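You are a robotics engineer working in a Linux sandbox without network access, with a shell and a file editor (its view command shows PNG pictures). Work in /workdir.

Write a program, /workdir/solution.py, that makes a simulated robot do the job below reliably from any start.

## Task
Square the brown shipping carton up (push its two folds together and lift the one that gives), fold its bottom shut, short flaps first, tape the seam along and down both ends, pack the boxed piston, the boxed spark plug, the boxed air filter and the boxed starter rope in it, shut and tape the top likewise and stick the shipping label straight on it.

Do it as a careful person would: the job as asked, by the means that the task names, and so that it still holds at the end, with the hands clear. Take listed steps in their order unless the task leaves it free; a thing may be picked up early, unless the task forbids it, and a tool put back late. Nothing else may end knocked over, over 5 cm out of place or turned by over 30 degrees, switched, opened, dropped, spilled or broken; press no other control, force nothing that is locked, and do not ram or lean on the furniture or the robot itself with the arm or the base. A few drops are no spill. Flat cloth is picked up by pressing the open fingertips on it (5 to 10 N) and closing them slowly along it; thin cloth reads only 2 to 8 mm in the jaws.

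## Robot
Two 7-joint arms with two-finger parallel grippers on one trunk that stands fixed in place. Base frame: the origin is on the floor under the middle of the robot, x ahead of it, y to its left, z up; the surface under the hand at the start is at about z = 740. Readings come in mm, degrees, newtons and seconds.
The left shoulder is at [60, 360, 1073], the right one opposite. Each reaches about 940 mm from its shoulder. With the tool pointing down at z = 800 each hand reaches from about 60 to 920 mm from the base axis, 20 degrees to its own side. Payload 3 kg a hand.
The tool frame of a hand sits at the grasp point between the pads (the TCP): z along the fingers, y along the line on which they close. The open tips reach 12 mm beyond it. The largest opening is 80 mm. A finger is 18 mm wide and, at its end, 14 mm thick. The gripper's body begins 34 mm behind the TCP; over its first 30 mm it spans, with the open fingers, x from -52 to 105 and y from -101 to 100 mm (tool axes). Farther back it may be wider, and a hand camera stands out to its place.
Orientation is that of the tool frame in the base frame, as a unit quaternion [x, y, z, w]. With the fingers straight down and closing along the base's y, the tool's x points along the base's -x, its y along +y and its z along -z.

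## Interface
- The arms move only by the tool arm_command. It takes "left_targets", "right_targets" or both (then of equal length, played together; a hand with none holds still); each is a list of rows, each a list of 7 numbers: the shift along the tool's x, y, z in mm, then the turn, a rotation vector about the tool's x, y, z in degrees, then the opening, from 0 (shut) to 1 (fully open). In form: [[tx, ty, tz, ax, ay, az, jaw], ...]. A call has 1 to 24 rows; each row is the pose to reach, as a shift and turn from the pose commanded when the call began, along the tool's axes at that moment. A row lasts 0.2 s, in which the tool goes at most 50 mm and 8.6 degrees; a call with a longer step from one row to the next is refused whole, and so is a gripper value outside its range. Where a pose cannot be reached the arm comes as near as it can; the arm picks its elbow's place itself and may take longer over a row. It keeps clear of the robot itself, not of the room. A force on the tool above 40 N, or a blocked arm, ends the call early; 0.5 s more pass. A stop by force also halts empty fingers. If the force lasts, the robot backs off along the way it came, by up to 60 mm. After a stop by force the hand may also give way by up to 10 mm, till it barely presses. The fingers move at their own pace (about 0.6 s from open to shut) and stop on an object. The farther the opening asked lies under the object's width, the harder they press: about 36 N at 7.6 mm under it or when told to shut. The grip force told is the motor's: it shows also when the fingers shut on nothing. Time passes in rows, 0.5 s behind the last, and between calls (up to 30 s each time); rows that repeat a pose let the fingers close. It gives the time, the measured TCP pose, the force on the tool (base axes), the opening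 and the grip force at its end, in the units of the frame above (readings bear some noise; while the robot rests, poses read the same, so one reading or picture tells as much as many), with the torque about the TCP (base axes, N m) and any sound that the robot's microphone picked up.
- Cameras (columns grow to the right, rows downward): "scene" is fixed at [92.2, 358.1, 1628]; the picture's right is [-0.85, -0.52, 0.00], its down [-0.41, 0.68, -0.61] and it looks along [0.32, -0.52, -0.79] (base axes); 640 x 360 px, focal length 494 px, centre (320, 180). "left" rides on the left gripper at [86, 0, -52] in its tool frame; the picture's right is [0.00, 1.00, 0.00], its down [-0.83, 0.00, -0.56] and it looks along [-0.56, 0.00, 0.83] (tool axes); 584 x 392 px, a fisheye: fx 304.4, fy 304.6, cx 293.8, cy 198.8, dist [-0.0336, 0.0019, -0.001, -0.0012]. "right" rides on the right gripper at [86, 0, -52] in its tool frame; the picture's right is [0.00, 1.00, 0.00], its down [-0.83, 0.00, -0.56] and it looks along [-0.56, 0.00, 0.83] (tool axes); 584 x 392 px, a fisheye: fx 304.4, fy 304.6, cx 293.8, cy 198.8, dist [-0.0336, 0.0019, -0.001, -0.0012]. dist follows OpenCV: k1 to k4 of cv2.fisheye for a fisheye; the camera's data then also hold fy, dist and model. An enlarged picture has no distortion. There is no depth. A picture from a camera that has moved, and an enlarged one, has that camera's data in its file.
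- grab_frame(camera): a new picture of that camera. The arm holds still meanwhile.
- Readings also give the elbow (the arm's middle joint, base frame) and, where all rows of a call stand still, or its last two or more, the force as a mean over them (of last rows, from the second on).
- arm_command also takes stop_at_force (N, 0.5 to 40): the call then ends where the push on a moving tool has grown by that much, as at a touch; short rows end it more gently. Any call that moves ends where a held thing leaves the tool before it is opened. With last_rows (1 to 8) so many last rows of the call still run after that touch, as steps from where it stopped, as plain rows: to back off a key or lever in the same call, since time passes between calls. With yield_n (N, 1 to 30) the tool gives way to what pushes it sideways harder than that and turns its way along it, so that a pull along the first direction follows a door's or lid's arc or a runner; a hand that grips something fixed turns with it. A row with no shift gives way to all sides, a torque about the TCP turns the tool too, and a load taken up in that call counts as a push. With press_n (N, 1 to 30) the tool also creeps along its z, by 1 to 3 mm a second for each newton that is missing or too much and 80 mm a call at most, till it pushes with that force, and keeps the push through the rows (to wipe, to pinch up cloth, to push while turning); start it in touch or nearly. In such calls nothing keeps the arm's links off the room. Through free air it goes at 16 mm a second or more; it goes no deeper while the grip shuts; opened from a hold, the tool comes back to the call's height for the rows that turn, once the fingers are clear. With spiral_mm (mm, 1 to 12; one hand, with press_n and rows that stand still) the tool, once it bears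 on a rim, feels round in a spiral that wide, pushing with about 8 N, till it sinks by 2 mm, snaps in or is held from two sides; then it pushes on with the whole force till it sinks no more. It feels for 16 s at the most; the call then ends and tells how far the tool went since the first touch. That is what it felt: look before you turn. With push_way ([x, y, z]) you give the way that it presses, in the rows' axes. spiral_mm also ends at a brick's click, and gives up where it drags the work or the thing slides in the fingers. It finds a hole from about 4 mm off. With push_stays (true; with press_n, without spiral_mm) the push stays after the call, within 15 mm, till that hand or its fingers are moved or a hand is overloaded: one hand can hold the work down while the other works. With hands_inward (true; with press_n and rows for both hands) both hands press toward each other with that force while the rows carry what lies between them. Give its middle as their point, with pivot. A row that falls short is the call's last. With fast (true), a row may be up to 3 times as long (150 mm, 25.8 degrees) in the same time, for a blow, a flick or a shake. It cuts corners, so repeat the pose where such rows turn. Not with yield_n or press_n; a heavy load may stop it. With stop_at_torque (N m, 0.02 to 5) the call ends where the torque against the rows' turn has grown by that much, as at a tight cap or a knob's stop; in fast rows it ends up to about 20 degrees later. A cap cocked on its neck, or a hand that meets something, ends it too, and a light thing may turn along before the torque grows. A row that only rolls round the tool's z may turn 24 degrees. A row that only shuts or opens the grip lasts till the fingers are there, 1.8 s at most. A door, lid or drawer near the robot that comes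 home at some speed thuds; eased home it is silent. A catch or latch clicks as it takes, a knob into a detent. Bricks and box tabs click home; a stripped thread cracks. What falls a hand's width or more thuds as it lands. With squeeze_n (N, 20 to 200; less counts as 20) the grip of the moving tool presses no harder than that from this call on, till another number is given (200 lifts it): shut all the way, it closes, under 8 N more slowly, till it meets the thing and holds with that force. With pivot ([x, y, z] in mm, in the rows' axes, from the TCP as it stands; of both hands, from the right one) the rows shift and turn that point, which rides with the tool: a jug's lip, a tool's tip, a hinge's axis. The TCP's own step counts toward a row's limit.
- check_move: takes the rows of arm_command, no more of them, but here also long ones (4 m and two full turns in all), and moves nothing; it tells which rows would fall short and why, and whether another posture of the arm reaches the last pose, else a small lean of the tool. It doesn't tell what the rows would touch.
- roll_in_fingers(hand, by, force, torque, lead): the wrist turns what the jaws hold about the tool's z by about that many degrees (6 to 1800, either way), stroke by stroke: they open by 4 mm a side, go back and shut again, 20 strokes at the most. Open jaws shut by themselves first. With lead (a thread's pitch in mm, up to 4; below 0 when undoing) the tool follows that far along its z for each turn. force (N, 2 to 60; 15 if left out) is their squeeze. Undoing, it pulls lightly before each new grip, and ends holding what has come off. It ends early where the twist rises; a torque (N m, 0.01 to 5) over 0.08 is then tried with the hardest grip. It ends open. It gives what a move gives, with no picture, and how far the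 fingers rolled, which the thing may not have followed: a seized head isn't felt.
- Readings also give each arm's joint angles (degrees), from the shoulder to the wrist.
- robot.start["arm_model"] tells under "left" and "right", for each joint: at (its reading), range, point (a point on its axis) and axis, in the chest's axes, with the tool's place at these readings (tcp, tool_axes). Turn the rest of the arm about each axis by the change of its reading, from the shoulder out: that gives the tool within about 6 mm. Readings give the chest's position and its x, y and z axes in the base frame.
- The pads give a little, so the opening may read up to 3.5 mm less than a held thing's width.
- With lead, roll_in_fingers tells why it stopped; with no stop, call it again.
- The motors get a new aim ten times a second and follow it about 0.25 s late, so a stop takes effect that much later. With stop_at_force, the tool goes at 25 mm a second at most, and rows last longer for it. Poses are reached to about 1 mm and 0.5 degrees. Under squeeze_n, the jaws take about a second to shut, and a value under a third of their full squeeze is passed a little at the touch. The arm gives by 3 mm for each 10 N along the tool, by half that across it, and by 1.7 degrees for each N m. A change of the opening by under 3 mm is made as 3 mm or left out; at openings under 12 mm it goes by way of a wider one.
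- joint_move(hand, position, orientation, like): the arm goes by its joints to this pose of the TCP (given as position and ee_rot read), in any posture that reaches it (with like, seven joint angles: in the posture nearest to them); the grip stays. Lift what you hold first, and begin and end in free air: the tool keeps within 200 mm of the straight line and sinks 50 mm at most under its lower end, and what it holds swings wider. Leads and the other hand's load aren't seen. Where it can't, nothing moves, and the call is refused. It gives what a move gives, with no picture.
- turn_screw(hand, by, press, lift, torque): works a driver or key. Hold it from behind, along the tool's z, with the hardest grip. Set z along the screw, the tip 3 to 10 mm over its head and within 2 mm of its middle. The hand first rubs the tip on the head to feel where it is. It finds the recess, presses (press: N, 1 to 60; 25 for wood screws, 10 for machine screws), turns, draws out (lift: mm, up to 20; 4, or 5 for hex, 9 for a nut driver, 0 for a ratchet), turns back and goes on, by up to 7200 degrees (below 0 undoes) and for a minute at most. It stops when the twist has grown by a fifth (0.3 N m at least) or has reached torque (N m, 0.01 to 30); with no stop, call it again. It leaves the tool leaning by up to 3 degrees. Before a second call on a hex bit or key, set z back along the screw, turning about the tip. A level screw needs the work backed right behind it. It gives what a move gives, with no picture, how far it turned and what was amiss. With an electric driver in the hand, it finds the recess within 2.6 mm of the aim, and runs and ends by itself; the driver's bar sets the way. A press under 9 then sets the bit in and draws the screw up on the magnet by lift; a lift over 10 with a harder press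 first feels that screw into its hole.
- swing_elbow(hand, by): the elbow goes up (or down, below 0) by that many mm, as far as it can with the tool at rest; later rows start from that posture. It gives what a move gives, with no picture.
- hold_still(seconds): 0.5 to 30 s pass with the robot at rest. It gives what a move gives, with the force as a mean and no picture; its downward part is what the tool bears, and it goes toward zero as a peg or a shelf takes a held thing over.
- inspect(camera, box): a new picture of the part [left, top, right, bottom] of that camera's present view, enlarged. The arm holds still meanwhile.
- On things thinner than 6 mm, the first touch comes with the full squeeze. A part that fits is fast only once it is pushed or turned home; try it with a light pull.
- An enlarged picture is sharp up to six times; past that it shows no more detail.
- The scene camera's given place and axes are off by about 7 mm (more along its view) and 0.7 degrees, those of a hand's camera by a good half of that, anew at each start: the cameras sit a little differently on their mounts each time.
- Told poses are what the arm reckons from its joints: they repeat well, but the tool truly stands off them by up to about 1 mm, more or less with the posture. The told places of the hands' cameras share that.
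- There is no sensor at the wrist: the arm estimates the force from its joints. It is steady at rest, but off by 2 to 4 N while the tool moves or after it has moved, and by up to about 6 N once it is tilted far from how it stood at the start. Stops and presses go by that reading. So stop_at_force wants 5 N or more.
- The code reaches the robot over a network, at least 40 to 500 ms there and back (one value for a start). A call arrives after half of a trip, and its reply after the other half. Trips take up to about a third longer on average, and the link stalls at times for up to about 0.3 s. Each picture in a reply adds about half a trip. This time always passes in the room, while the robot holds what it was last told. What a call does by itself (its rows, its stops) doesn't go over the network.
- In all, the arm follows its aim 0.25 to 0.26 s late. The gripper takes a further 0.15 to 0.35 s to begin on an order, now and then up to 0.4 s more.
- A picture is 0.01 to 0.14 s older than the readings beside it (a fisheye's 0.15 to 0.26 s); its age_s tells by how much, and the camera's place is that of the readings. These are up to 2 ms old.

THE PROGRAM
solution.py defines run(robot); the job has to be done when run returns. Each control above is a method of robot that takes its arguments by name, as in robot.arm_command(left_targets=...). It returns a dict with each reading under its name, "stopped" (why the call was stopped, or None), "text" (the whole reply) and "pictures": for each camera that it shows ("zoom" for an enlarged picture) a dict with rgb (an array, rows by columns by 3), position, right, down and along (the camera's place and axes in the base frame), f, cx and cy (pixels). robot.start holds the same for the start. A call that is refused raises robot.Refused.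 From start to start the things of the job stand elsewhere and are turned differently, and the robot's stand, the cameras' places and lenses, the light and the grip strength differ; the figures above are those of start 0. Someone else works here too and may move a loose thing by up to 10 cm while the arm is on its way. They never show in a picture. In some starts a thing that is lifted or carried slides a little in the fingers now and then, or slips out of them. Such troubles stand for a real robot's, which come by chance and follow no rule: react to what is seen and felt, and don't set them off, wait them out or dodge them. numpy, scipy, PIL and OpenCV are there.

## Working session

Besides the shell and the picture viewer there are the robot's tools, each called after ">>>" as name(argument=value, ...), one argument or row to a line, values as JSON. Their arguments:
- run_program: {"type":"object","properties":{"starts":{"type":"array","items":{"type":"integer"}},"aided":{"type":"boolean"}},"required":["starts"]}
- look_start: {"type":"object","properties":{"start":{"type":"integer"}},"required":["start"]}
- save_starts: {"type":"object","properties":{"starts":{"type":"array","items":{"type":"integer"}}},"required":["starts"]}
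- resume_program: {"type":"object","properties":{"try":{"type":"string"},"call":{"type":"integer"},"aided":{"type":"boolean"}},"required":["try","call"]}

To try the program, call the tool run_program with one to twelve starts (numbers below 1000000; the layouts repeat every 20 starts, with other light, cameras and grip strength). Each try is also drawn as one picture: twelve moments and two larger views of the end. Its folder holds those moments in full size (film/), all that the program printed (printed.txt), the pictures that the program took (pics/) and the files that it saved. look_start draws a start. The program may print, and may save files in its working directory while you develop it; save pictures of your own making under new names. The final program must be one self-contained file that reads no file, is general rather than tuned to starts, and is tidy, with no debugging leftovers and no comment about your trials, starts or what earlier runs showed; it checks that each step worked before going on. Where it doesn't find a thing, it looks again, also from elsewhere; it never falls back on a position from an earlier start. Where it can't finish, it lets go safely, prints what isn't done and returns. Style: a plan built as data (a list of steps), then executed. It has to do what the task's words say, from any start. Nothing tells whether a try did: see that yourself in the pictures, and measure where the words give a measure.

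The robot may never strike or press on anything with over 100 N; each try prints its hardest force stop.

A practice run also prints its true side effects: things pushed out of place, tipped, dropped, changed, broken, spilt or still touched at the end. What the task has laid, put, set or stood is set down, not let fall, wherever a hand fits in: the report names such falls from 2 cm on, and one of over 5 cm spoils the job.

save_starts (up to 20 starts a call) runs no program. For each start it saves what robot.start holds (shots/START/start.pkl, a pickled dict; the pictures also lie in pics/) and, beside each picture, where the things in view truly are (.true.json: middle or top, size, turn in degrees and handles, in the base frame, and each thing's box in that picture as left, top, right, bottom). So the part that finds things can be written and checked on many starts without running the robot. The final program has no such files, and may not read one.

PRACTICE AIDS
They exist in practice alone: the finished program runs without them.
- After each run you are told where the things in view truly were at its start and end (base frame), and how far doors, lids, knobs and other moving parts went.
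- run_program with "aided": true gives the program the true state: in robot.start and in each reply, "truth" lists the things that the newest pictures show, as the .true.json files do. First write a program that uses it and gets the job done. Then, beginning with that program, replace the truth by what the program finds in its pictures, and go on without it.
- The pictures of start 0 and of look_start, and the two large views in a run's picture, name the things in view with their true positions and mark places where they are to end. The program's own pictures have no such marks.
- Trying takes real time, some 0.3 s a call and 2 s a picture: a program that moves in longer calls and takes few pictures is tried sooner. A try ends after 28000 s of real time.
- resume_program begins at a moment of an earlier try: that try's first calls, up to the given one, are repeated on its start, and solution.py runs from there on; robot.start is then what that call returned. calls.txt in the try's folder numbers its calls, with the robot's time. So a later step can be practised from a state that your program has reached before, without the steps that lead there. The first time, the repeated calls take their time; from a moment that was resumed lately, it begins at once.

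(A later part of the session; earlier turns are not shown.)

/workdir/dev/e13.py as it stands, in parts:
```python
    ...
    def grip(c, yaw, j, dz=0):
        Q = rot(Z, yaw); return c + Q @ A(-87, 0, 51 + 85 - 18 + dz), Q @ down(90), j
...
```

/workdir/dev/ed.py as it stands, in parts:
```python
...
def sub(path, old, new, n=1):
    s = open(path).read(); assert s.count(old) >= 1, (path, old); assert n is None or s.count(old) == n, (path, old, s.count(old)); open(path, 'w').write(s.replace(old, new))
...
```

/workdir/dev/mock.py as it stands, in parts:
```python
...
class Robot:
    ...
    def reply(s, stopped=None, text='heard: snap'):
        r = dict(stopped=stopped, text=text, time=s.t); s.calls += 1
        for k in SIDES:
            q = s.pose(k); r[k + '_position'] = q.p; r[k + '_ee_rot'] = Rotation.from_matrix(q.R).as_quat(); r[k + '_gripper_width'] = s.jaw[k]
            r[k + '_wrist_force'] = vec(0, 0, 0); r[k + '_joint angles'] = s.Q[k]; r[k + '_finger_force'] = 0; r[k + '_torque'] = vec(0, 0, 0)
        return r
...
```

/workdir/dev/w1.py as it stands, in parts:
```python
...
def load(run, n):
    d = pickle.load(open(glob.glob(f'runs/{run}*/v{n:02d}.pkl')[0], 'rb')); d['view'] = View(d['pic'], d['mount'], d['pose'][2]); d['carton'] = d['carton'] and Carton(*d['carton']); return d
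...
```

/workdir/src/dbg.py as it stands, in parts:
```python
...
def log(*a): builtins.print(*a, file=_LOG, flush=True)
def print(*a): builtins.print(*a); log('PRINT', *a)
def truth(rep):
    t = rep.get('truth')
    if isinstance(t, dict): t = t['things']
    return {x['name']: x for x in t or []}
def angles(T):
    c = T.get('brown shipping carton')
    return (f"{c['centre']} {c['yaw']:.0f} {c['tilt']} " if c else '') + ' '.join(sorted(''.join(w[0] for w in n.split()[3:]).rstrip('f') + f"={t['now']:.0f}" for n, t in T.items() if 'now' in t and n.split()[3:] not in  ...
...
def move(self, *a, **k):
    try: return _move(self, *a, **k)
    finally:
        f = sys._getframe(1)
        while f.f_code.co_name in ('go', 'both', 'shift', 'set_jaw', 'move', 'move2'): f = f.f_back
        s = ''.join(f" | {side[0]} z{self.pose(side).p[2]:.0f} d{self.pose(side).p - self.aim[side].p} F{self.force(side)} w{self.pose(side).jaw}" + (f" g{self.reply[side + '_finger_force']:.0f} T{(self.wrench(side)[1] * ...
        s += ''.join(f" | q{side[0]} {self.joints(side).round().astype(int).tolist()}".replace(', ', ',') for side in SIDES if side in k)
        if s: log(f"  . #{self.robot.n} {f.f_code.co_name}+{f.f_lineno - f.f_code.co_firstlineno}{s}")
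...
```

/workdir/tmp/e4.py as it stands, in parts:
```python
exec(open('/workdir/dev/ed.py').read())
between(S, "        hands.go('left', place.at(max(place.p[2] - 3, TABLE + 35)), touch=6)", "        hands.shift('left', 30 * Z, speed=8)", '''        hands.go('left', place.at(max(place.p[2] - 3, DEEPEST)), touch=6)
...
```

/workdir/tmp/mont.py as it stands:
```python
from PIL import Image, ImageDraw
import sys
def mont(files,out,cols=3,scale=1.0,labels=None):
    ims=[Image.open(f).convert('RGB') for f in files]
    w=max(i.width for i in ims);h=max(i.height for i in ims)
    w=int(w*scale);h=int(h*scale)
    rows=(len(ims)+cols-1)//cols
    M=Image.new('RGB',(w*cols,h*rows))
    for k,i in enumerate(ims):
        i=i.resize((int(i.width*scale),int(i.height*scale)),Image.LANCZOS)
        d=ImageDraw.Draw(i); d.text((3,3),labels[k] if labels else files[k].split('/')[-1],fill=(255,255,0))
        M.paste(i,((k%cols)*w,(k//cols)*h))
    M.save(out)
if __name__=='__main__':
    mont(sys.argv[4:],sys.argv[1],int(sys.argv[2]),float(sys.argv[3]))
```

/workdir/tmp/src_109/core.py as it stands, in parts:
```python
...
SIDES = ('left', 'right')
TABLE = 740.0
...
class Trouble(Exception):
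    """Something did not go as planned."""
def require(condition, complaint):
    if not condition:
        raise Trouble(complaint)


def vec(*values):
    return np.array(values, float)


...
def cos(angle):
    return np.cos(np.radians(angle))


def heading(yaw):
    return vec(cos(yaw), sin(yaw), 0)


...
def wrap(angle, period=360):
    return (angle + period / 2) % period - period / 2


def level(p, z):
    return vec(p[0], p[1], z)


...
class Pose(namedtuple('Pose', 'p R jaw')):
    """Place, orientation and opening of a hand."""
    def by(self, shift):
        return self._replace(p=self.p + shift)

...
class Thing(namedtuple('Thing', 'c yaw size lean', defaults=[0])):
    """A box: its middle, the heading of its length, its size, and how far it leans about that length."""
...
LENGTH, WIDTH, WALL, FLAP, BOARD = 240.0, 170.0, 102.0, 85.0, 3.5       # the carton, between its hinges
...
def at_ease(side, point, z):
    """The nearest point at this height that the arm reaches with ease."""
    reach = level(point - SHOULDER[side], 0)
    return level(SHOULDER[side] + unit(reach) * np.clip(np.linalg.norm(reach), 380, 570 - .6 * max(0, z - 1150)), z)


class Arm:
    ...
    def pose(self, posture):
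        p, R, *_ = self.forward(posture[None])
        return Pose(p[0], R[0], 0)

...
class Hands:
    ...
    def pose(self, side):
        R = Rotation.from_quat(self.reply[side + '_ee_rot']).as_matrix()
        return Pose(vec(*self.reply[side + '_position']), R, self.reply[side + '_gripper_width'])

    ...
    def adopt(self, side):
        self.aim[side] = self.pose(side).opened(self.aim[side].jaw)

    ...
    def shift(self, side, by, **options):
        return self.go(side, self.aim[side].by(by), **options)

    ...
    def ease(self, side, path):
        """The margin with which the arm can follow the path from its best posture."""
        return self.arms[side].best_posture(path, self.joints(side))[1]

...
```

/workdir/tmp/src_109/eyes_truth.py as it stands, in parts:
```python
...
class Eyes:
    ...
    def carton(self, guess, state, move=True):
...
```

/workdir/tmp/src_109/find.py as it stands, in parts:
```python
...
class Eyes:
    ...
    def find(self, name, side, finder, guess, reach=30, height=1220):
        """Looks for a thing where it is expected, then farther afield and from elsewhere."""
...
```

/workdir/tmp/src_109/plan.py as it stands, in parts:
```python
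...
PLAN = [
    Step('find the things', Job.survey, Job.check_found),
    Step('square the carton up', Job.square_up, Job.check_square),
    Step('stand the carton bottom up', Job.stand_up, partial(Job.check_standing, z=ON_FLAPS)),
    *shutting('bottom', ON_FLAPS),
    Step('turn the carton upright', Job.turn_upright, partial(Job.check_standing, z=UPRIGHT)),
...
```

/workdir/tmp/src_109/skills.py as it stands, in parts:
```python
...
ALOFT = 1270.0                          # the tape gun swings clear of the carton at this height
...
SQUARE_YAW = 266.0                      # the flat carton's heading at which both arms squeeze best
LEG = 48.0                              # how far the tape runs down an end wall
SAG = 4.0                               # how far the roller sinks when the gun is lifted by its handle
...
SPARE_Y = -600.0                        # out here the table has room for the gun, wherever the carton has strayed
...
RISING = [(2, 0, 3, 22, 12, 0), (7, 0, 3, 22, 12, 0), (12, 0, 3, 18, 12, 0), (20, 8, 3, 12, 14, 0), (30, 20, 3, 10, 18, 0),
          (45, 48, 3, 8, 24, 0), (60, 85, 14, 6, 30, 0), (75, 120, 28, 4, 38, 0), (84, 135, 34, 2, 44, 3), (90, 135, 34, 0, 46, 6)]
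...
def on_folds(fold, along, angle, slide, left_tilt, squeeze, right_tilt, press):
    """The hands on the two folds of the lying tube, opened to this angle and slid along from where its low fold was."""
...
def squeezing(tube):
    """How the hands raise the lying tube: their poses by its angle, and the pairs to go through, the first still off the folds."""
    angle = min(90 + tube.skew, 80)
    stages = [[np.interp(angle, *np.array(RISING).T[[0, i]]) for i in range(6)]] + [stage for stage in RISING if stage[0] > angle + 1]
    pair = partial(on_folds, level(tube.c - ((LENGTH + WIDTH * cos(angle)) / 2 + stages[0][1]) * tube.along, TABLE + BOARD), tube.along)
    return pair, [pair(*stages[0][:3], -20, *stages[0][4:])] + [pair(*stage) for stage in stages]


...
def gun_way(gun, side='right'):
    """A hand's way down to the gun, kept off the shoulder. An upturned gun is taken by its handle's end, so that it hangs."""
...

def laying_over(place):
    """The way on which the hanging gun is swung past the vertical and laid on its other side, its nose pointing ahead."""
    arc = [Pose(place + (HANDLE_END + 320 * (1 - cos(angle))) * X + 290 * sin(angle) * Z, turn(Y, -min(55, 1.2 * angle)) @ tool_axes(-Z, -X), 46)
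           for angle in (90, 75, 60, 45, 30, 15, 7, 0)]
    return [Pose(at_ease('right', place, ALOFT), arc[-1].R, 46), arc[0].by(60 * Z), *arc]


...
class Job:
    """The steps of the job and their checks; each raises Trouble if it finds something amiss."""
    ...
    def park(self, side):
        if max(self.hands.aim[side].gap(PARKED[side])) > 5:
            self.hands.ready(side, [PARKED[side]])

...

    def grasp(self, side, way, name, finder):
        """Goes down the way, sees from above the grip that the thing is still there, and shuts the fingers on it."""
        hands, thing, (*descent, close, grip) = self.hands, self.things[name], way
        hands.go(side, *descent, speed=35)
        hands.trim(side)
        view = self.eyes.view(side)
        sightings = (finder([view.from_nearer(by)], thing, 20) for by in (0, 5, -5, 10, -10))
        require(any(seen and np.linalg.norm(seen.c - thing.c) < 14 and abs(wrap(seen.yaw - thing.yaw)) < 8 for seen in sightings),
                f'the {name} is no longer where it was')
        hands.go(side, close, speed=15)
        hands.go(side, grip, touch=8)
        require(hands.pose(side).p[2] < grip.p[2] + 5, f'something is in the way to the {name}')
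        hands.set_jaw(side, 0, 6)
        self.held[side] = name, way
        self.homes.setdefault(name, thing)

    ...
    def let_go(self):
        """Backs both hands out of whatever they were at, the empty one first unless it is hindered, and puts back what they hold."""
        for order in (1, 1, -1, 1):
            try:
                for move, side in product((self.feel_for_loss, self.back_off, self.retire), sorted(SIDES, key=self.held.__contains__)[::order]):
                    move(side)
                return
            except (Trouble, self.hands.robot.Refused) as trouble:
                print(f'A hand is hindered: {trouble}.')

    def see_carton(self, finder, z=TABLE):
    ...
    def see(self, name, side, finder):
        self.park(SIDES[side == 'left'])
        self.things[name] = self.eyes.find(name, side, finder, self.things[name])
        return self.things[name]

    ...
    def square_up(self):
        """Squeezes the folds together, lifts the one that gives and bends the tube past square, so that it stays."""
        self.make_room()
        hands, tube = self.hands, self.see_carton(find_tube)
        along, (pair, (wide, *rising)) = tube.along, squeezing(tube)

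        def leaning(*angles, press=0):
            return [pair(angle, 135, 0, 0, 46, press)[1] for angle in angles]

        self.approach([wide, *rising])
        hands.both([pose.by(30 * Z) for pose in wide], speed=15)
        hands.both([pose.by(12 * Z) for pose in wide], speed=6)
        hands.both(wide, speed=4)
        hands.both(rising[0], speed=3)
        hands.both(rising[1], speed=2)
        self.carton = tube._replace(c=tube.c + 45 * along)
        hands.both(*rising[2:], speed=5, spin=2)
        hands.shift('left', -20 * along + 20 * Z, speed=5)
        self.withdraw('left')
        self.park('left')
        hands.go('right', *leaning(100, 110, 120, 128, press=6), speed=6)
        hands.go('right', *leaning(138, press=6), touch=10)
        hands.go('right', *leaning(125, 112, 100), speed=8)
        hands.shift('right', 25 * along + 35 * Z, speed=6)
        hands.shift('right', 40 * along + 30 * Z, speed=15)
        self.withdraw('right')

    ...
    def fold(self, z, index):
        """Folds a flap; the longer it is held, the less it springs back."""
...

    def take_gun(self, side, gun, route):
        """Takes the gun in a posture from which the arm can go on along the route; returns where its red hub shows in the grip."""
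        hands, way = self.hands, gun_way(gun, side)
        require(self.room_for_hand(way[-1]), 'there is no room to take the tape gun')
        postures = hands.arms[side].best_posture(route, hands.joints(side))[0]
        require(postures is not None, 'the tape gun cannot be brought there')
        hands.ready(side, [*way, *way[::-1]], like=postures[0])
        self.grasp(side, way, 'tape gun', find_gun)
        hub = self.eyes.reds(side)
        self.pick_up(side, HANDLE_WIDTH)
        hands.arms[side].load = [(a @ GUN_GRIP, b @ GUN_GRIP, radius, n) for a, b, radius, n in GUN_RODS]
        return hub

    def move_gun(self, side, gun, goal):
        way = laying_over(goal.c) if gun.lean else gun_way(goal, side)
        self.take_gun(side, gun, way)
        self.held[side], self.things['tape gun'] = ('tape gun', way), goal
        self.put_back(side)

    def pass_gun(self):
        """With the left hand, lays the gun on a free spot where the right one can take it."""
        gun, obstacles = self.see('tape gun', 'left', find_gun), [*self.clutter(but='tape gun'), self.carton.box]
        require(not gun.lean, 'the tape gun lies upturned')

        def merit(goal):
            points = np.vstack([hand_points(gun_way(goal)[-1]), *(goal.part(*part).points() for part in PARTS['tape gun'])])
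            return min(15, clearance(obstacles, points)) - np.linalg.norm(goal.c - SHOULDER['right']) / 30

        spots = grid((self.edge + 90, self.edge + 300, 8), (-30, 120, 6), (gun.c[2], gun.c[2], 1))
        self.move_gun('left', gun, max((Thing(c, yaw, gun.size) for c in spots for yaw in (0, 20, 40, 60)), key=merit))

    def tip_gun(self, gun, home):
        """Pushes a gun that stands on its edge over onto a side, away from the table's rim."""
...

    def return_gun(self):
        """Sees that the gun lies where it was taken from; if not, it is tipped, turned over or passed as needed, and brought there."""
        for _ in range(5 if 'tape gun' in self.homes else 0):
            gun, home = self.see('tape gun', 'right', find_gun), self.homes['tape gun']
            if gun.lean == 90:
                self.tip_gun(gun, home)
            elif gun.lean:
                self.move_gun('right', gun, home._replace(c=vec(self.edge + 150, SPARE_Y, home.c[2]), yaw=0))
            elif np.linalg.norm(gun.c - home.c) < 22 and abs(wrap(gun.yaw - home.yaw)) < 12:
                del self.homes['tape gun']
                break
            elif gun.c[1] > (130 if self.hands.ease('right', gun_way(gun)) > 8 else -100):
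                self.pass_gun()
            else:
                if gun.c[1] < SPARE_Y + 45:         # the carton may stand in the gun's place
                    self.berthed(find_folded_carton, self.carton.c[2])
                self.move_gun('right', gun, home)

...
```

```bash
cd /workdir; d=runs/109_start1207; python3 tmp/mont.py tmp/a.png 3 0.9 $d/pics/036_right.png $d/pics/054_right.png $d/pics/085_right.png $d/pics/090_right.png $d/pics/120_right.png $d/pics/152_right.png; cat runs/111_start1207/log.txt | cut -c1-170 | grep -v "ready+" | head -40
```

```text
== 1 square the carton up [0s] #0 real 0
   jm right [ 16.  10.   1.  82.  10. 108.  18.] like [17. 10.  1.]
   v01 tube .32,1.00/.15,.90/.15,.78 [ 616.8 -130.5] 269.7  skew -88 [] |  -90 0  2s
   jm left [ 42.   2. -17. 108.   0.  71. -65.] like [ 50.   2. -25.]
  . #7 approach+5 | l z817 d[-0.   0.2  0.8] F[-0.5 -0.8  1.1] w35.7 | r z819 d[-0.1  0.1  0.3] F[-0.1  1.2  1.8] w36.1 | ql [41,34,-16,112,20,35,-79] | qr [9,26,-6,124,-
  . #8 square_up+10 | l z786 d[-0.2 -0.2 -0.1] F[ 0.2 -0.1  1.1] w35.7 | r z789 d[-0.2 -0.4  0.2] F[-0.3  0.9  0.9] w36.1 | ql [40,38,-14,111,21,32,-80] | qr [9,30,-7,124
  . #9 square_up+11 | l z768 d[ 0.6 -0.7  0.2] F[ 1.8 -0.7  0.8] w35.7 | r z771 d[ 0.1 -0.2  0.5] F[0.9 1.  1. ] w36.1 | ql [39,40,-13,110,22,30,-80] | qr [10,33,-8,123,-
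  . #10 square_up+12 | l z756 d[ 0.2 -0.1 -0.3] F[-0.1 -0.4 -0.3] w35.7 | r z759 d[ 0.3 -0.1  0.2] F[0.1 2.  0.9] w36.1 | ql [38,42,-12,110,22,30,-80] | qr [10,35,-8,122,
  . #11 square_up+13 | l z756 d[2.  9.9 0.4] F[-1.8 20.6  3.1] w35.7 | r z759 d[ -0.4 -10.6   0.1] F[ -0.2 -18.8   1.1] w36.1 | ql [39,43,-13,108,21,31,-78] | qr [12,35,-
  . #12 square_up+14 | l z756 d[ 2.1 10.   0.3] F[-1.6 21.3  3. ] w35.7 | r z773 d[ -0.9 -10.6  -0.3] F[  0.5 -18.9  -0.4] w36.1 | ql [39,43,-13,108,21,31,-78] | qr [12,3
  . #14 square_up+16 | l z759 d[0.8 1.7 0.6] F[-1.7  7.1 -0.9] w35.7 | r z926 d[ 0.5 -1.1  5.9] F[-1.7 -6.1 13.6] w36.1 | ql [18,50,18,100,49,22,-107] | qr [31,23,-15,115
      T 16 [617.0, -178.0, 747.0] -91 3 lw=90
  . #15 square_up+17 | l z778 d[-0.2 -0.2  0.1] F[-0.7  0.1  0.5] w35.7 | r z923 d[0.4 0.4 2.9] F[-0.6 -3.   6.7] w36.1 | ql [16,46,18,104,49,24,-107]
      T 17 [617.0, -176.0, 742.0] -91 0 lw=88
  . #16 withdraw+1 | r z923 d[0.4 0.4 2.7] F[-0.9 -2.9  6.3] w36.1 | ql [28,2,3,108,0,71,-59]
  . #18 square_up+20 | r z886 d[0.3 1.7 1.6] F[-0.6  1.6  2.4] w36.1 | qr [36,32,-9,104,-37,72,-42]
      T 20 [616.0, -177.0, 742.0] -91 0 lw=128 rw=128
  . #19 square_up+21 | r z872 d[0. 0. 0.] F[-1.2  0.1  3.4] w36.1 | qr [36,35,-9,102,-36,72,-41]
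      T 21 [617.0, -174.0, 742.0] -90 0 lw=135 rw=135
  . #20 square_up+22 | r z923 d[-0.5 -0.4 -0.7] F[-1.2 -0.1  1.1] w35.9 | qr [32,24,-12,113,-42,69,-46]
      T 22 [617.0, -175.0, 742.0] -90 0 lw=98
  . #21 square_up+23 | r z958 d[-0.9  0.1 -0.8] F[-0.5  0.4  0. ] w36.1 | qr [31,20,-13,114,-43,70,-49]
      T 23 [617.0, -175.0, 742.0] -90 0 lw=80
  . #22 square_up+24 | r z989 d[0.  0.6 0.1] F[-0.9  0.8  0.1] w36.1 | qr [29,15,-15,116,-44,70,-52]
      T 24 [617.0, -175.0, 742.0] -90 0 lw=80
  . #23 withdraw+1 | qr [23,1,-14,109,0,71,-81]
   v02 tube .10,.89/.35,.72/.43,.94 [ 618.  -186.7] 269.6 err [1.  4.1] -0.4 skew -15 [] |  -90 0 lw=80 rw=80 1s
== end [150s] real 90
```

View /workdir/tmp/a.png

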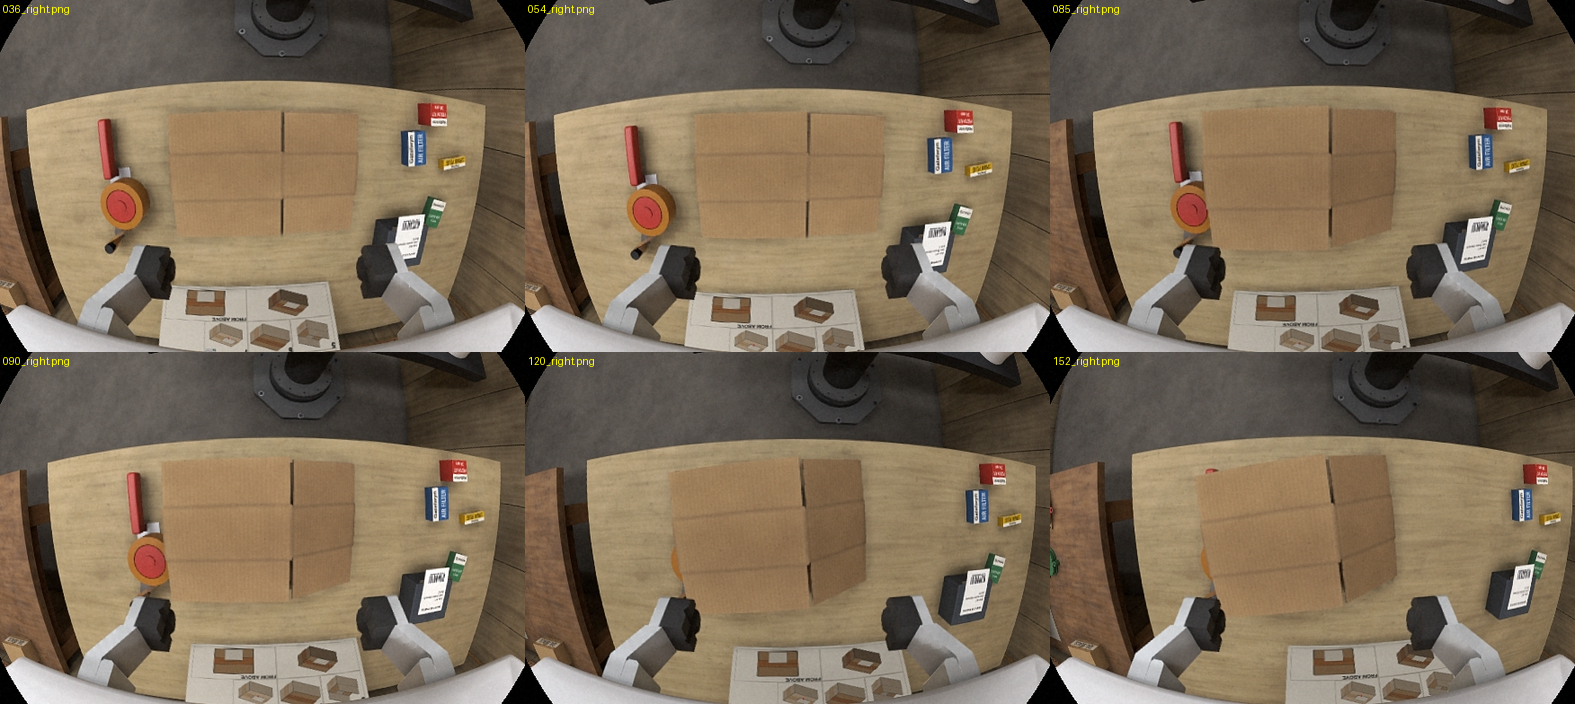

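```bash
cd /workdir; d=runs/109_start1207; for n in 014 036 054 085 090 120 152; do python3 -c "
import json;j=json.load(open('$d/pics/${n}_right.json'));print('$n',j['position'],j['along'])"; done; grep -n "trim\|adopt" src/*.py | cut -c1-140
```

```text
014 [478.2, -490.6, 1130.1] [0.2027, -0.0005, -0.9793]
036 [497.5, -166.3, 1299.8] [0.2289, 0.0636, -0.9714]
054 [496.5, -161.4, 1300.4] [0.2021, 0.053, -0.978]
085 [511.9, -196.1, 1305.8] [0.1873, 0.0309, -0.9818]
090 [518.3, -215.8, 1305.9] [0.1772, 0.03, -0.9837]
120 [529.1, -254.2, 1306.3] [0.1533, 0.0134, -0.988]
152 [538.8, -323.5, 1305.9] [0.1472, 0.0062, -0.9891]
src/core.py:314:    def adopt(self, side):
src/core.py:317:    def trim(self, *sides):
src/core.py:348:                    self.adopt(side)
src/core.py:385:            self.adopt(side)
src/skills.py:240:        hands.trim(side)
src/skills.py:505:        hands.trim('right')
src/skills.py:623:        hands.trim('left')
src/skills.py:721:        hands.trim('left')
src/skills.py:748:        hands.trim('right')
src/skills.py:763:        hands.trim('right')
src/skills.py:820:        hands.trim('left')
src/skills.py:826:        hands.trim('left')
```

```bash
cd /workdir; paste <(sed -n 43,66p runs/109_start1207/calls.txt) <(grep -v grab runs/111_start1207/calls.txt | tail -26); d=runs/109_start1207; python3 - <<'E'
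import json,glob
for f in sorted(glob.glob('/workdir/runs/109_start1207/pics/*_right.json'))[4:14]:
    j=json.load(open(f)); print(f[-14:], j['position'], j.get('age_s'))
E
sed -n 70,130p $d/calls.txt | awk '{printf "%s:%s:%s ", $1,$2,substr($4,1,3)}'
```

```text
43 85.6 s arm_command	39 77.1 s arm_command
44 88.5 s joint_move	40 80.3 s arm_command
45 90.5 s arm_command	41 81.5 s joint_move
46 93.2 s arm_command	42 82.7 s hold_still
47 94.4 s arm_command	44 92.7 s arm_command
48 95.7 s arm_command	45 95.9 s joint_move
49 97.0 s arm_command	46 97.9 s arm_command
50 99.3 s arm_command	47 100.6 s arm_command
51 101.5 s arm_command	48 101.9 s arm_command
52 107.0 s arm_command	49 103.2 s arm_command
53 111.9 s arm_command	50 104.4 s arm_command
54 113.0 s arm_command	51 106.7 s arm_command
55 115.3 s arm_command	52 109.0 s arm_command
56 119.4 s arm_command	53 114.5 s arm_command
57 121.6 s arm_command	54 119.4 s arm_command
58 123.9 s arm_command	56 121.5 s arm_command
59 125.8 s arm_command	58 125.3 s arm_command
60 128.3 s arm_command	59 128.5 s arm_command
61 131.3 s arm_command	60 132.9 s arm_command
62 134.4 s arm_command	62 135.2 s arm_command
63 136.9 s arm_command	64 139.1 s arm_command
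64 138.1 s hold_still	66 141.6 s arm_command
65 138.3 s grab_frame	68 143.3 s arm_command
66 141.6 s arm_command	70 146.1 s arm_command
	71 149.2 s arm_command
	72 150.3 s hold_still
014_right.json [478.2, -490.6, 1130.1] 0.238
036_right.json [497.5, -166.3, 1299.8] 0.222
054_right.json [496.5, -161.4, 1300.4] 0.231
085_right.json [511.9, -196.1, 1305.8] 0.219
090_right.json [518.3, -215.8, 1305.9] 0.214
120_right.json [529.1, -254.2, 1306.3] 0.238
124_right.json [533.7, -283.2, 1306.6] 0.228
152_right.json [538.8, -323.5, 1305.9] 0.228
156_right.json [540.6, -340.0, 1306.5] 0.226
180_right.json [539.0, -381.7, 1306.3] 0.234
70:152.3:arm 71:155.1:joi 72:156.4:arm 73:159.1:arm 74:160.3:arm 75:161.6:arm 76:162.9:arm 77:164.8:arm 78:166.2:arm 79:171.7:arm 80:173.6:arm 81:175.4:arm 82:179.1:arm 83:181.4:joi 84:182.8:arm 85:187.3:arm 86:189.2:arm 87:193.1:arm 88:195.3:arm 89:196.8:arm 90:199.3:arm 91:202.4:arm 92:203.5:hol 93:203.7:gra 94:207.7:arm 95:210.6:arm 96:211.8:hol 97:211.9:gra 98:220.0:arm 99:223.6:joi 100:224.9:arm 101:227.8:arm 102:229.1:arm 103:230.3:arm 104:231.6:arm 105:233.3:arm 106:235.8:arm 107:241.6:arm 108:244.2:arm 109:247.9:arm 110:250.1:joi 111:251.9:arm 112:256.4:arm 113:258.2:arm 114:262.1:arm 115:264.4:arm 116:265.9:arm 117:268.4:arm 118:271.6:arm 119:272.8:hol 120:273.0:gra 121:276.7:arm 122:278.7:arm 123:279.9:hol 124:280.1:gra 125:287.1:arm 126:290.2:arm 127:294.0:arm 128:295.3:arm 129:296.7:arm 130:298.1:arm 
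```

```bash
cd /workdir; python3 - <<'E'
exec(open('/workdir/dev/ed.py').read())
sub(S, """    pair = partial(on_folds, level(tube.c - ((LENGTH + WIDTH * cos(angle)) / 2 + stages[0][1]) * tube.along, TABLE + BOARD), tube.along)
    return pair,""", """    fold = level(tube.c - (LENGTH + WIDTH * cos(angle)) / 2 * tube.along, TABLE + BOARD)
    share = 1 if angle < 10 else np.clip((fold[1] - SQUARED_Y) / RISING[-1][1], 0, 1)       # a tube slid along once is slid no farther

    def pair(opening, slide, *rest):
        return on_folds(fold, tube.along, opening, share * (slide - stages[0][1]), *rest)

    return pair,""")
sub(S, """LEG = 48.0 """, """SQUARED_Y = -70.0                       # with its low fold here, the raised tube leaves the left hand room to lean
LEG = 48.0 """)
sub(S, "self.carton = tube._replace(c=tube.c + 45 * along)", "self.carton = tube._replace(c=level(rising[-1][0].p + LENGTH / 2 * along, tube.c[2]))")
sub(S, """                    move(side)
                return
""", """                    move(side)
                for side in SIDES:      # a stop leaves a hand that was pressing off its aim
                    self.hands.adopt(side)
                return
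""")
sub(S, "def grasp(self, side, way, name, finder):", "def grasp(self, side, way, name, finder, slack=5):")
sub(S, "require(hands.pose(side).p[2] < grip.p[2] + 5, f'something", "require(hands.pose(side).p[2] < grip.p[2] + slack, f'something")
sub(S, "def take_gun(self, side, gun, route):", "def take_gun(self, side, gun, route, slack=5):")
sub(S, "self.grasp(side, way, 'tape gun', find_gun)", "self.grasp(side, way, 'tape gun', find_gun, slack)")
sub(S, """        way = laying_over(goal.c) if gun.lean else gun_way(goal, side)
        self.take_gun(side, gun, way)
""", """        way = laying_over(goal.c, side) if gun.lean else gun_way(goal, side)
        self.take_gun(side, gun, way, slack=24)         # a fallen gun may lie on something
""")
sub(S, "def laying_over(place):", "def laying_over(place, side):")
sub(S, "Pose(at_ease('right', place, ALOFT), arc[-1].R, 46)", "Pose(at_ease(side, place, ALOFT), arc[-1].R, 46)")
sub(S, """        require(not gun.lean, 'the tape gun lies upturned')

        def merit(goal):""", """        require(gun.lean != 90, 'the tape gun stands on its edge')

        def merit(goal):""")
sub(S, """        self.move_gun('left', gun, max((Thing(c, yaw, gun.size) for c in spots for yaw in (0, 20, 40, 60)), key=merit))
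""", """        self.move_gun('left', gun, max((Thing(c, yaw, gun.size) for c in spots for yaw in ((0,) if gun.lean else (0, 20, 40, 60))), key=merit))
""")
sub(S, """    def return_gun(self):""", """    def seek_gun(self):
        \"\"\"The gun as the right hand sees it, or else as the left one does on its half of the table.\"\"\"
        try:
            return self.see('tape gun', 'right', find_gun)
        except Trouble:
            self.park('right')
            guess = self.things['tape gun']._replace(c=vec(self.edge + 220, 150, TABLE + 29))
            self.things['tape gun'] = self.eyes.find('tape gun', 'left', find_gun, guess)
            return self.things['tape gun']

    def return_gun(self):""")
sub(S, """            gun, home = self.see('tape gun', 'right', find_gun), self.homes['tape gun']
            if gun.lean == 90:
                self.tip_gun(gun, home)
            elif gun.lean:
                self.move_gun('right', gun, home._replace(c=vec(self.edge + 150, SPARE_Y, home.c[2]), yaw=0))
            elif np.linalg.norm(gun.c - home.c) < 22 and abs(wrap(gun.yaw - home.yaw)) < 12:
                del self.homes['tape gun']
                break
            elif gun.c[1] > (130 if self.hands.ease('right', gun_way(gun)) > 8 else -100):
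                self.pass_gun()
            else:""", """            gun, home = self.seek_gun(), self.homes['tape gun']
            if gun.lean == 90:
                self.tip_gun(gun, home)
            elif not gun.lean and np.linalg.norm(gun.c - home.c) < 22 and abs(wrap(gun.yaw - home.yaw)) < 12:
                del self.homes['tape gun']
                break
            elif gun.c[1] > (130 if self.hands.ease('right', gun_way(gun)) > 8 else -100):
                self.pass_gun()
            elif gun.lean:
                self.move_gun('right', gun, home._replace(c=vec(self.edge + 150, SPARE_Y, home.c[2]), yaw=0))
            else:""")
E
cat > tmp/x1207b.py <<'E'
ATTEMPTS = 3
_sq = Job.square_up
once = [True]
def sq(self):
    if once and once.pop():
        hands = self.hands
        hands.aim['right'] = hands.aim['right'].by(-6 * Z)
        log('START', hands.reply['text'])
        rep = hands.robot._r.grab_frame(camera='scene'); log('      T', angles(truth(rep)))
        hands.robot._r.grab_frame(camera='left')
        self.carton = self.carton._replace(c=vec(617, -178, self.carton.c[2]))
        try:
            hands.shift('left', -20 * heading(269.7) + 20 * Z, speed=5)
        finally:
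            log('AFTER', hands.reply['text'])
            rep = hands.robot._r.grab_frame(camera='scene'); log('      T', angles(truth(rep)))
        raise Trouble('no stop')
    _sq(self)
PLAN[1] = PLAN[1]._replace(action=sq)
E
sed -n 60,126p src/dbg.py; src/mk 110_start1207 1 -l 1 -x tmp/x1207b.py
```

```text
    v = _view(self, side); NV[0] += 1; job = JOB[0]
    pickle.dump(dict(pic=v.picture, T=self.robot.T, mount=self.mounts[side], pose=tuple(self.hands.pose(side)), step=STEP[0], carton=job.carton and tuple(job.carton)), open(f'v{NV[0]:02d}.pkl', 'wb'))
    return v
Eyes.view = view
_reds, REDS = Eyes.reds, []
def reds(self, side):
    r = _reds(self, side)
    if sys._getframe(1).f_code.co_name == 'hold_shut': log('   hub share', round((r & REDS[-1]).sum() / REDS[-1].sum(), 3), REDS[-1].sum(), r.sum())
    else: REDS.append(r)
    return r
Eyes.reds = reds
def logged(name):
    f = globals()[name]
    def g(*a):
        t0 = time.process_time(); r = f(*a); T = JOB[0].hands.robot.T; err = ''
        key = {'find_gun': 'red tape gun', 'find_label': 'shipping label', 'find_box': 'boxed ' + str(a[0])}.get(name)
        if r and key in T:
            c = vec(*T[key]['centre']) + (turn(Z, T[key]['yaw']) @ vec(-37.1, -16.9 * cos(r.lean), 0) if name == 'find_gun' else 0); err = f"err {(r.c - c)[:2]} {wrap(r.yaw - T[key]['yaw'], 90):.1f}"
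        if r and isinstance(r, Carton):
            t = true_carton(T); err = (f'err {(r.c - t[0])[:2]} {wrap(r.yaw - t[1], 90):.1f}' if t else '') + f' skew {r.skew:.0f} {vec(*r.flaps).round()} | {angles(T).split("]")[-1]}'
        log(f'   v{NV[0]:02d}', name[5:], *a[:name == 'find_box'], '/'.join(f'{x.edges:.2f},{x.paint:.2f}' for x in FITS).replace('0.', '.'), f'{r.c[:2]} {r.yaw:.1f}' if r else 'NONE', err, f'{time.process_time() - t0:.0f}s'); FITS.clear()
        return r
    globals()[name] = g
for _n in ('find_tube', 'find_carton', 'find_shut_carton', 'find_gun', 'find_box', 'find_label', 'find_leaflet'): logged(_n)
_tp = taped_share
def taped_share(*a): r = _tp(*a); log(f'   v{NV[0]:02d} taped', round(float(r), 2)); return r
def after(name, side):
    f = getattr(Job, name)
    def g(self, *a): r = f(self, *a); shot(self, side, f'{name}{NV[0]}'); T = self.hands.robot.T.get('red tape gun'); p = self.hands.pose('right'); log('   gun in hand', T and ((vec(*T['centre']) - p.p) @ p.R @ GUN_GRIP.T, T['yaw'], T['tilt']), name == 'hold_shut' and [(n[22:], (np.array([self.carton.along, self.carton.across]) @ (vec(*t['centre']) - self.carton.top)).round().tolist()) for n, t in self.hands.robot.T.items() if 'centre' in t and n[22:] in ('left wall', 'right wall', 'front bottom flap')]); return r
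    setattr(Job, name, g)
for _n in ('take_gun', 'hold_shut', 'roll_tape'): after(_n, 'right')
_succeeds = succeeds
def succeeds(job, name, deed):
    def traced(job):
        try: deed(job)
        except Trouble: log('   @', [f'{f.name}' for f in traceback.extract_tb(sys.exc_info()[2])][1:]); raise
    return _succeeds(job, name, traced)
JOB, STEP = [None], ['']
def plain(x):
    if isinstance(x, dict): return {k: plain(v) for k, v in x.items()}
    if isinstance(x, (Thing, Carton, Pose)): return (type(x).__name__, tuple(x))
    return x
def rich(x):
    if isinstance(x, dict): return {k: rich(v) for k, v in x.items()}
    if isinstance(x, tuple): return globals()[x[0]](*x[1])
    return x
def shot(job, side, name):
    rep = job.hands.robot.grab_frame(camera=side); Image.fromarray(rep['pictures'][side]['rgb']).save(name + '.png')
    pickle.dump(dict(pic=rep['pictures'][side], T=truth(rep), mount=job.eyes.mounts.get(side), pose=side in SIDES and tuple(job.hands.pose(side)), carton=tuple(job.carton)), open(f'w_{name}.pkl', 'wb'))
def start_job(robot):
    job = JOB[0] = Job(Spy(robot))
    if STATE:
        st = rich(pickle.loads(base64.b64decode(STATE))); st.pop('rests', 0); st.pop('lost', 0); job.eyes.mounts = st.pop('mounts'); job.hands.aim = st.pop('aim'); job.__dict__.update(st)
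        for arm in job.hands.arms.values(): arm.obstacles = [job.things['leaflet']]
    return job
def run(robot):
    job = start_job(robot); t0 = time.time()
    for i, step in list(enumerate(PLAN))[FIRST:LAST]:
        STEP[0] = step.name; log(f'== {i} {step.name} [{job.hands.robot.t:.0f}s] #{job.hands.robot.n} real {time.time() - t0:.0f}')
        st = {k: v for k, v in job.__dict__.items() if k not in ('hands', 'eyes', 'sight')}
        pickle.dump((CALL0 + job.hands.robot.n, plain(dict(st, mounts=job.eyes.mounts, aim=job.hands.aim))), open(f's{i:02d}.pkl', 'wb'))
        try: ok = carry_out(job, step)
        except Exception: log(traceback.format_exc()[-900:]); builtins.print('CRASH', step.name); return
        if not ok:
            print('GAVE UP', step.name)
            if step.vital or job.held: return
    log('== end', f'[{job.hands.robot.t:.0f}s] real {time.time() - t0:.0f}'); builtins.print('done')
resume 110_start1207 26
ok 2000 lines
```

```bash
cd /workdir; sed -i "s/        hands.aim\['right'\] = hands.aim\['right'\].by(-6 \* Z)/        hands.aim = {s: hands.pose(s).opened(36) for s in SIDES}; hands.aim['right'] = hands.aim['right'].by(-6 * Z)/" tmp/x1207b.py; src/mk 110_start1207 1 -l 1 -x tmp/x1207b.py
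```

```text
resume 110_start1207 26
ok 2000 lines
```

>>> resume_program(
  try="109_start1207",
  call=53,
  aided=true,
)

```text
start 1207: the program ran to its end; ended at 142 s after 16 calls; force stops 0; side effects: none; picture: runs/112_start1207/film.png
truly, at the start (base frame, mm): brown shipping carton middle [630.0, -45.0, 742.0], turned -90.0 degrees; boxed piston middle [482.0, 267.0, 768.0], turned -86.0 degrees; brown shipping carton inside top [585.0, -45.0, 828.0], turned -90.0 degrees; boxed spark plug middle [600.0, 364.0, 753.0], turned -82.0 degrees; boxed air filter middle [566.0, 221.0, 757.0], turned -174.0 degrees; boxed starter rope middle [736.0, 314.0, 755.0], turned 76.0 degrees; shipping label middle [770.0, 200.0, 815.0], turned -90.0 degrees; brown shipping carton back wall middle [630.0, -215.0, 752.0], turned to 178.0 degrees (shut 90.0, open 0.0); brown shipping carton back top flap middle [724.0, -215.0, 752.0], turned to 0.0 degrees (shut 90.0, open 0.0); brown shipping carton back bottom flap middle [536.0, -215.0, 752.0], turned to 0.0 degrees (shut 90.0, open 0.0); brown shipping carton left wall middle [630.0, -10.0, 749.0], turned to 2.0 degrees (shut 90.0, open 0.0); brown shipping carton front top flap middle [724.0, -45.0, 742.0], turned to 0.0 degrees (shut 90.0, open 0.0); brown shipping carton front bottom flap middle [536.0, -45.0, 742.0], turned to 0.0 degrees (shut 90.0, open 0.0); brown shipping carton left top flap middle [720.0, -10.0, 749.0], turned to 0.0 degrees (shut 90.0, open 0.0); brown shipping carton left bottom flap middle [540.0, -10.0, 749.0], turned to 0.0 degrees (shut 90.0, open 0.0); label feeder middle [796.0, 200.0, 777.0], turned -90.0 degrees
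truly, at the end (base frame, mm): brown shipping carton middle [616.0, -163.0, 742.0], turned -90.0 degrees; boxed piston middle [482.0, 267.0, 768.0], turned -86.0 degrees; brown shipping carton inside top [571.0, -163.0, 828.0], turned -90.0 degrees; boxed spark plug middle [600.0, 364.0, 753.0], turned -82.0 degrees; boxed air filter middle [566.0, 221.0, 757.0], turned -174.0 degrees; boxed starter rope middle [736.0, 314.0, 755.0], turned 76.0 degrees; shipping label middle [770.0, 200.0, 815.0], turned -90.0 degrees; brown shipping carton back wall middle [616.0, -307.0, 835.0], turned to 148.2 degrees (shut 90.0, open 0.0); brown shipping carton back bottom flap middle [522.0, -307.0, 835.0], turned to 0.0 degrees (shut 90.0, open 0.0); brown shipping carton back top flap middle [710.0, -307.0, 835.0], turned to 0.0 degrees (shut 90.0, open 0.0); brown shipping carton left bottom flap middle [526.0, -114.0, 790.0], turned to 0.0 degrees (shut 90.0, open 0.0); brown shipping carton left wall middle [616.0, -114.0, 790.0], turned to 31.8 degrees (shut 90.0, open 0.0)
truly, parts that move: brown shipping carton back wall turns from 90 (shut) to 0 (open) degrees: 178 at the start, 89.8 to 178 on the way, 148.2 at the end; brown shipping carton back top flap turns from 90 (shut) to 0 (open) degrees: 0 at the start, 0 to 0 on the way, 0 at the end; brown shipping carton back bottom flap turns from 90 (shut) to 0 (open) degrees: 0 at the start, 0 to 0 on the way, 0 at the end; brown shipping carton left wall turns from 90 (shut) to 0 (open) degrees: 2 at the start, 2 to 90.2 on the way, 31.8 at the end; brown shipping carton front top flap turns from 90 (shut) to 0 (open) degrees: 0 at the start, 0 to 0.1 on the way, 0.1 at the end; brown shipping carton front bottom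 flap turns from 90 (shut) to 0 (open) degrees: 0 at the start, 0 to 0.1 on the way, 0.1 at the end; brown shipping carton left top flap turns from 90 (shut) to 0 (open) degrees: 0 at the start, 0 to 0 on the way, 0 at the end; brown shipping carton left bottom flap turns from 90 (shut) to 0 (open) degrees: 0 at the start, 0 to 0 on the way, 0 at the end
Trying to square the carton up: no stop.
done
```

```bash
cd /workdir; cat runs/112_start1207/log.txt | cut -c1-200 | grep -v "ready+" | head -90
```

```text
== 1 square the carton up [0s] #0 real 0
START time: 111.9
left_position: [617.8, -42.4, 757.6]
left_ee_rot: [0.676, 0.674, -0.209, 0.209]
left_wrist_force: [-0.6, 3.0, -0.4]
left_torque: [-0.01, 0.02, -0.02]
left_gripper_width: 35.7
left_finger_force: 0.2
left_joint angles: [15.5, 50.2, 20.5, 100.3, 45.7, 20.8, -105.1]
left_elbow: [333.9, 254.1, 1216.0]
right_position: [617.0, -309.4, 925.8]
right_ee_rot: [-0.648, 0.653, -0.275, -0.278]
right_wrist_force: [-2.2, -3.2, 13.5]
right_torque: [-0.03, -0.05, -0.05]
right_gripper_width: 36.1
right_finger_force: 0.1
right_joint angles: [21.5, 22.2, -4.3, 114.2, -45.5, 68.8, -45.4]
right_elbow: [243.9, -293.9, 1334.9]
left joints allow a turn about the tool's z of: [170.0, -230.0]
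right joints allow a turn about the tool's z of: [170.0, -170.0]
chest position: [-0.2, 0.3, 1072.9]
chest axes: [[1.0, 0.0001, 0.0003], [-0.0001, 1.0, -0.0002], [-0.0003, 0.0002, 1.0]]
      T [617.0, -180.0, 747.0] -90 2 lw=90
  . #1 sq+9 | l z778 d[-0.5 -1.5  0.6] F[-0.8 -1.6  0.3] w35.7 | r z923 d[-0.2  1.8  3. ] F[-1.1 -0.3  7.9] w36.1 | ql [14,46,20,104,45,22,-105]
AFTER time: 114.3
left_position: [617.4, -23.9, 778.2]
left_ee_rot: [0.677, 0.675, -0.206, 0.206]
left_wrist_force: [-0.8, -1.6, 0.3]
left_torque: [0.17, -0.02, 0.12]
left_gripper_width: 35.7
left_finger_force: 0.0
left_joint angles: [14.0, 46.1, 20.2, 103.9, 45.4, 22.1, -104.9]
left_elbow: [326.0, 263.9, 1235.8]
right_position: [616.8, -307.6, 922.8]
right_ee_rot: [-0.649, 0.654, -0.274, -0.276]
right_wrist_force: [-1.1, -0.3, 7.9]
right_torque: [0.13, 0.02, 0.13]
right_gripper_width: 36.1
right_finger_force: 0.1
right_joint angles: [21.5, 22.4, -4.2, 114.3, -45.4, 68.4, -45.2]
right_elbow: [244.9, -294.0, 1334.1]
left joints allow a turn about the tool's z of: [170.0, -230.0]
chest position: [-0.0, 0.1, 1072.9]
chest axes: [[1.0, 0.0, 0.0001], [0.0, 1.0, 0.0], [-0.0001, 0.0, 1.0]]
      T [617.0, -179.0, 742.0] -90 0 lw=89
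   @ ['sq']
PRINT Trying to square the carton up: no stop.
  . #2 back_off+4 | l z788 d[-0.5 -2.2  0.6] F[-0.4 -0.2  0.4] w55.6 | r z923 d[-0.2  1.7  2.9] F[-1.1 -0.6  7.7] w36.1 | ql [12,44,21,107,46,23,-106]
  . #3 back_off+5 | l z1016 d[-0.3 -3.2  0.8] F[-0.6  1.2  0.6] w55.6 | r z923 d[-0.2  1.8  2.9] F[-1.5 -0.7  8.2] w36.1 | ql [13,18,17,109,37,43,-88]
  . #4 withdraw+1 | r z923 d[-0.2  1.8  2.8] F[-1.1 -0.2  7.6] w35.9 | ql [16,2,13,107,-1,71,-60]
  . #5 back_off+4 | r z930 d[-1.   0.9  0.5] F[-1.2  0.4 -0.5] w56.1 | qr [20,21,-5,116,-46,68,-46]
  . #6 back_off+5 | r z1015 d[-0.5  0.9  0.2] F[ 0.1  0.3 -0.4] w56.1 | qr [21,13,-4,114,-44,75,-53]
  . #7 withdraw+1 | qr [14,1,-5,108,0,71,-80]
   v01 tube .10,.86/.10,.90/.22,.82 [ 624.2 -191.2] 269.8 err [ 8.2 43.8] -0.2 skew -16 [] |  -90 0 lw=32 2s
== end [142s] real 36
```

```bash
cd /workdir; cat tmp/off.py; grep -n -A12 "^def tube_shape" src/view.py; grep -n -A32 "^def fit" src/view.py; grep -h " tube " runs/0[6-9]*/log.txt runs/1*/log.txt 2>/dev/null | grep -v "skew -88" | awk '{print $3, $(NF-7), $(NF-6), $(NF-5), $(NF-2), $(NF-1)}' | sort -t/ -k3 | (head -14; echo ...; tail -3)
```

```text
import json, numpy as np, sys, glob
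from PIL import Image
sys.path.insert(0, '/workdir')
import solution as s
np.set_printoptions(precision=1, suppress=True, linewidth=200)
def pic(f):
    d = json.load(open(f[:-4] + '.json')); d['rgb'] = np.array(Image.open(f).convert('RGB')); return d
def pics(run, side): return sorted(glob.glob(f'/workdir/runs/{run}/pics/*_{side}.png'))
def mount(run, side): return s.calibrate([s.View(pic(f), np.zeros(3)) for f in pics(run, side)[1:5]])
def view(run, n, m, side='right'): return s.View(pic(f'/workdir/runs/{run}/pics/{n}_{side}.png'), m)
206:def tube_shape(x, y, yaw, skew):
207-    """The carton lying on a long wall: square at a skew of 0, flat at -88."""
208-    rise = WIDTH * (cos(skew)[:, None] * Z - sin(skew)[:, None] * X)
209-    run = LENGTH * X + 0 * rise
210-    corner, panels = (TABLE + BOARD + 1) * Z - (run + rise * X) / 2, []
211-    for side, half in ((rise, WALL / 2 - 3), (run, WALL / 2), (-rise, WALL / 2 - 3)):
212-        way = side / np.linalg.norm(side, axis=1, keepdims=True)
213-        face = corner + BOARD * np.cross(way, Y)
214-        panels.append(np.broadcast_arrays(face - half * Y, side, 2 * half * Y))
215-        panels += [np.broadcast_arrays(face + 2 * way + k * half * Y, side - 4 * way, k * FLAP * Y) for k in (-1, 1)]
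216-        corner = corner + side
217-    return placed(np.transpose(panels, (2, 0, 1, 3)), x, y, yaw)
218-
284:def fit(views, shape, middle, span, paint=None, spread=SHARP):
285-    """The values (x, y, yaw, ...) within middle +- span for which the shape best matches the views."""
286-    shown, span = paint and showing(views, paint), vec(*span)
287-
288-    def painted(form):
289-        return paint_match(shown, form) if paint else np.ones(len(form))
290-
291-    def score(spread, *values):
292-        form = shape(*values)
293-        return edge_match(views, form, spread) + painted(form) / 2
294-
295-    rough = best_of(partial(score, WIDE), vec(*middle), span, 3000, 10 * len(span))
296-    fine = best_of(partial(score, spread), rough, np.minimum(span, 5), 200, 8 * len(span))
297-    form = shape(*fine[:, None])
298-    return Fit(score(spread, *fine[:, None])[0], edge_match(views, form, spread)[0], painted(form)[0], fine)
299-
300-
.08,.89/.25,.69/.37,.91 -11 [] | lw=78 rw=78
.10,.89/.30,.68/.42,.93 skew -10 [] 0 lw=78
.09,.89/.38,.80/.42,.97 skew -13 [] 0 lw=77
.09,.90/.28,.82/.43,.97 271.3 skew -11 lw=77 rw=77
.11,.89/.36,.76/.46,.93 -15 [] | lw=78 rw=78
.08,.86/.29,.75/.48,.96 skew -11 [] 0 lw=77
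...awk: cmd. line:1: (FILENAME=- FNR=7) fatal: attempt to access field -2
```

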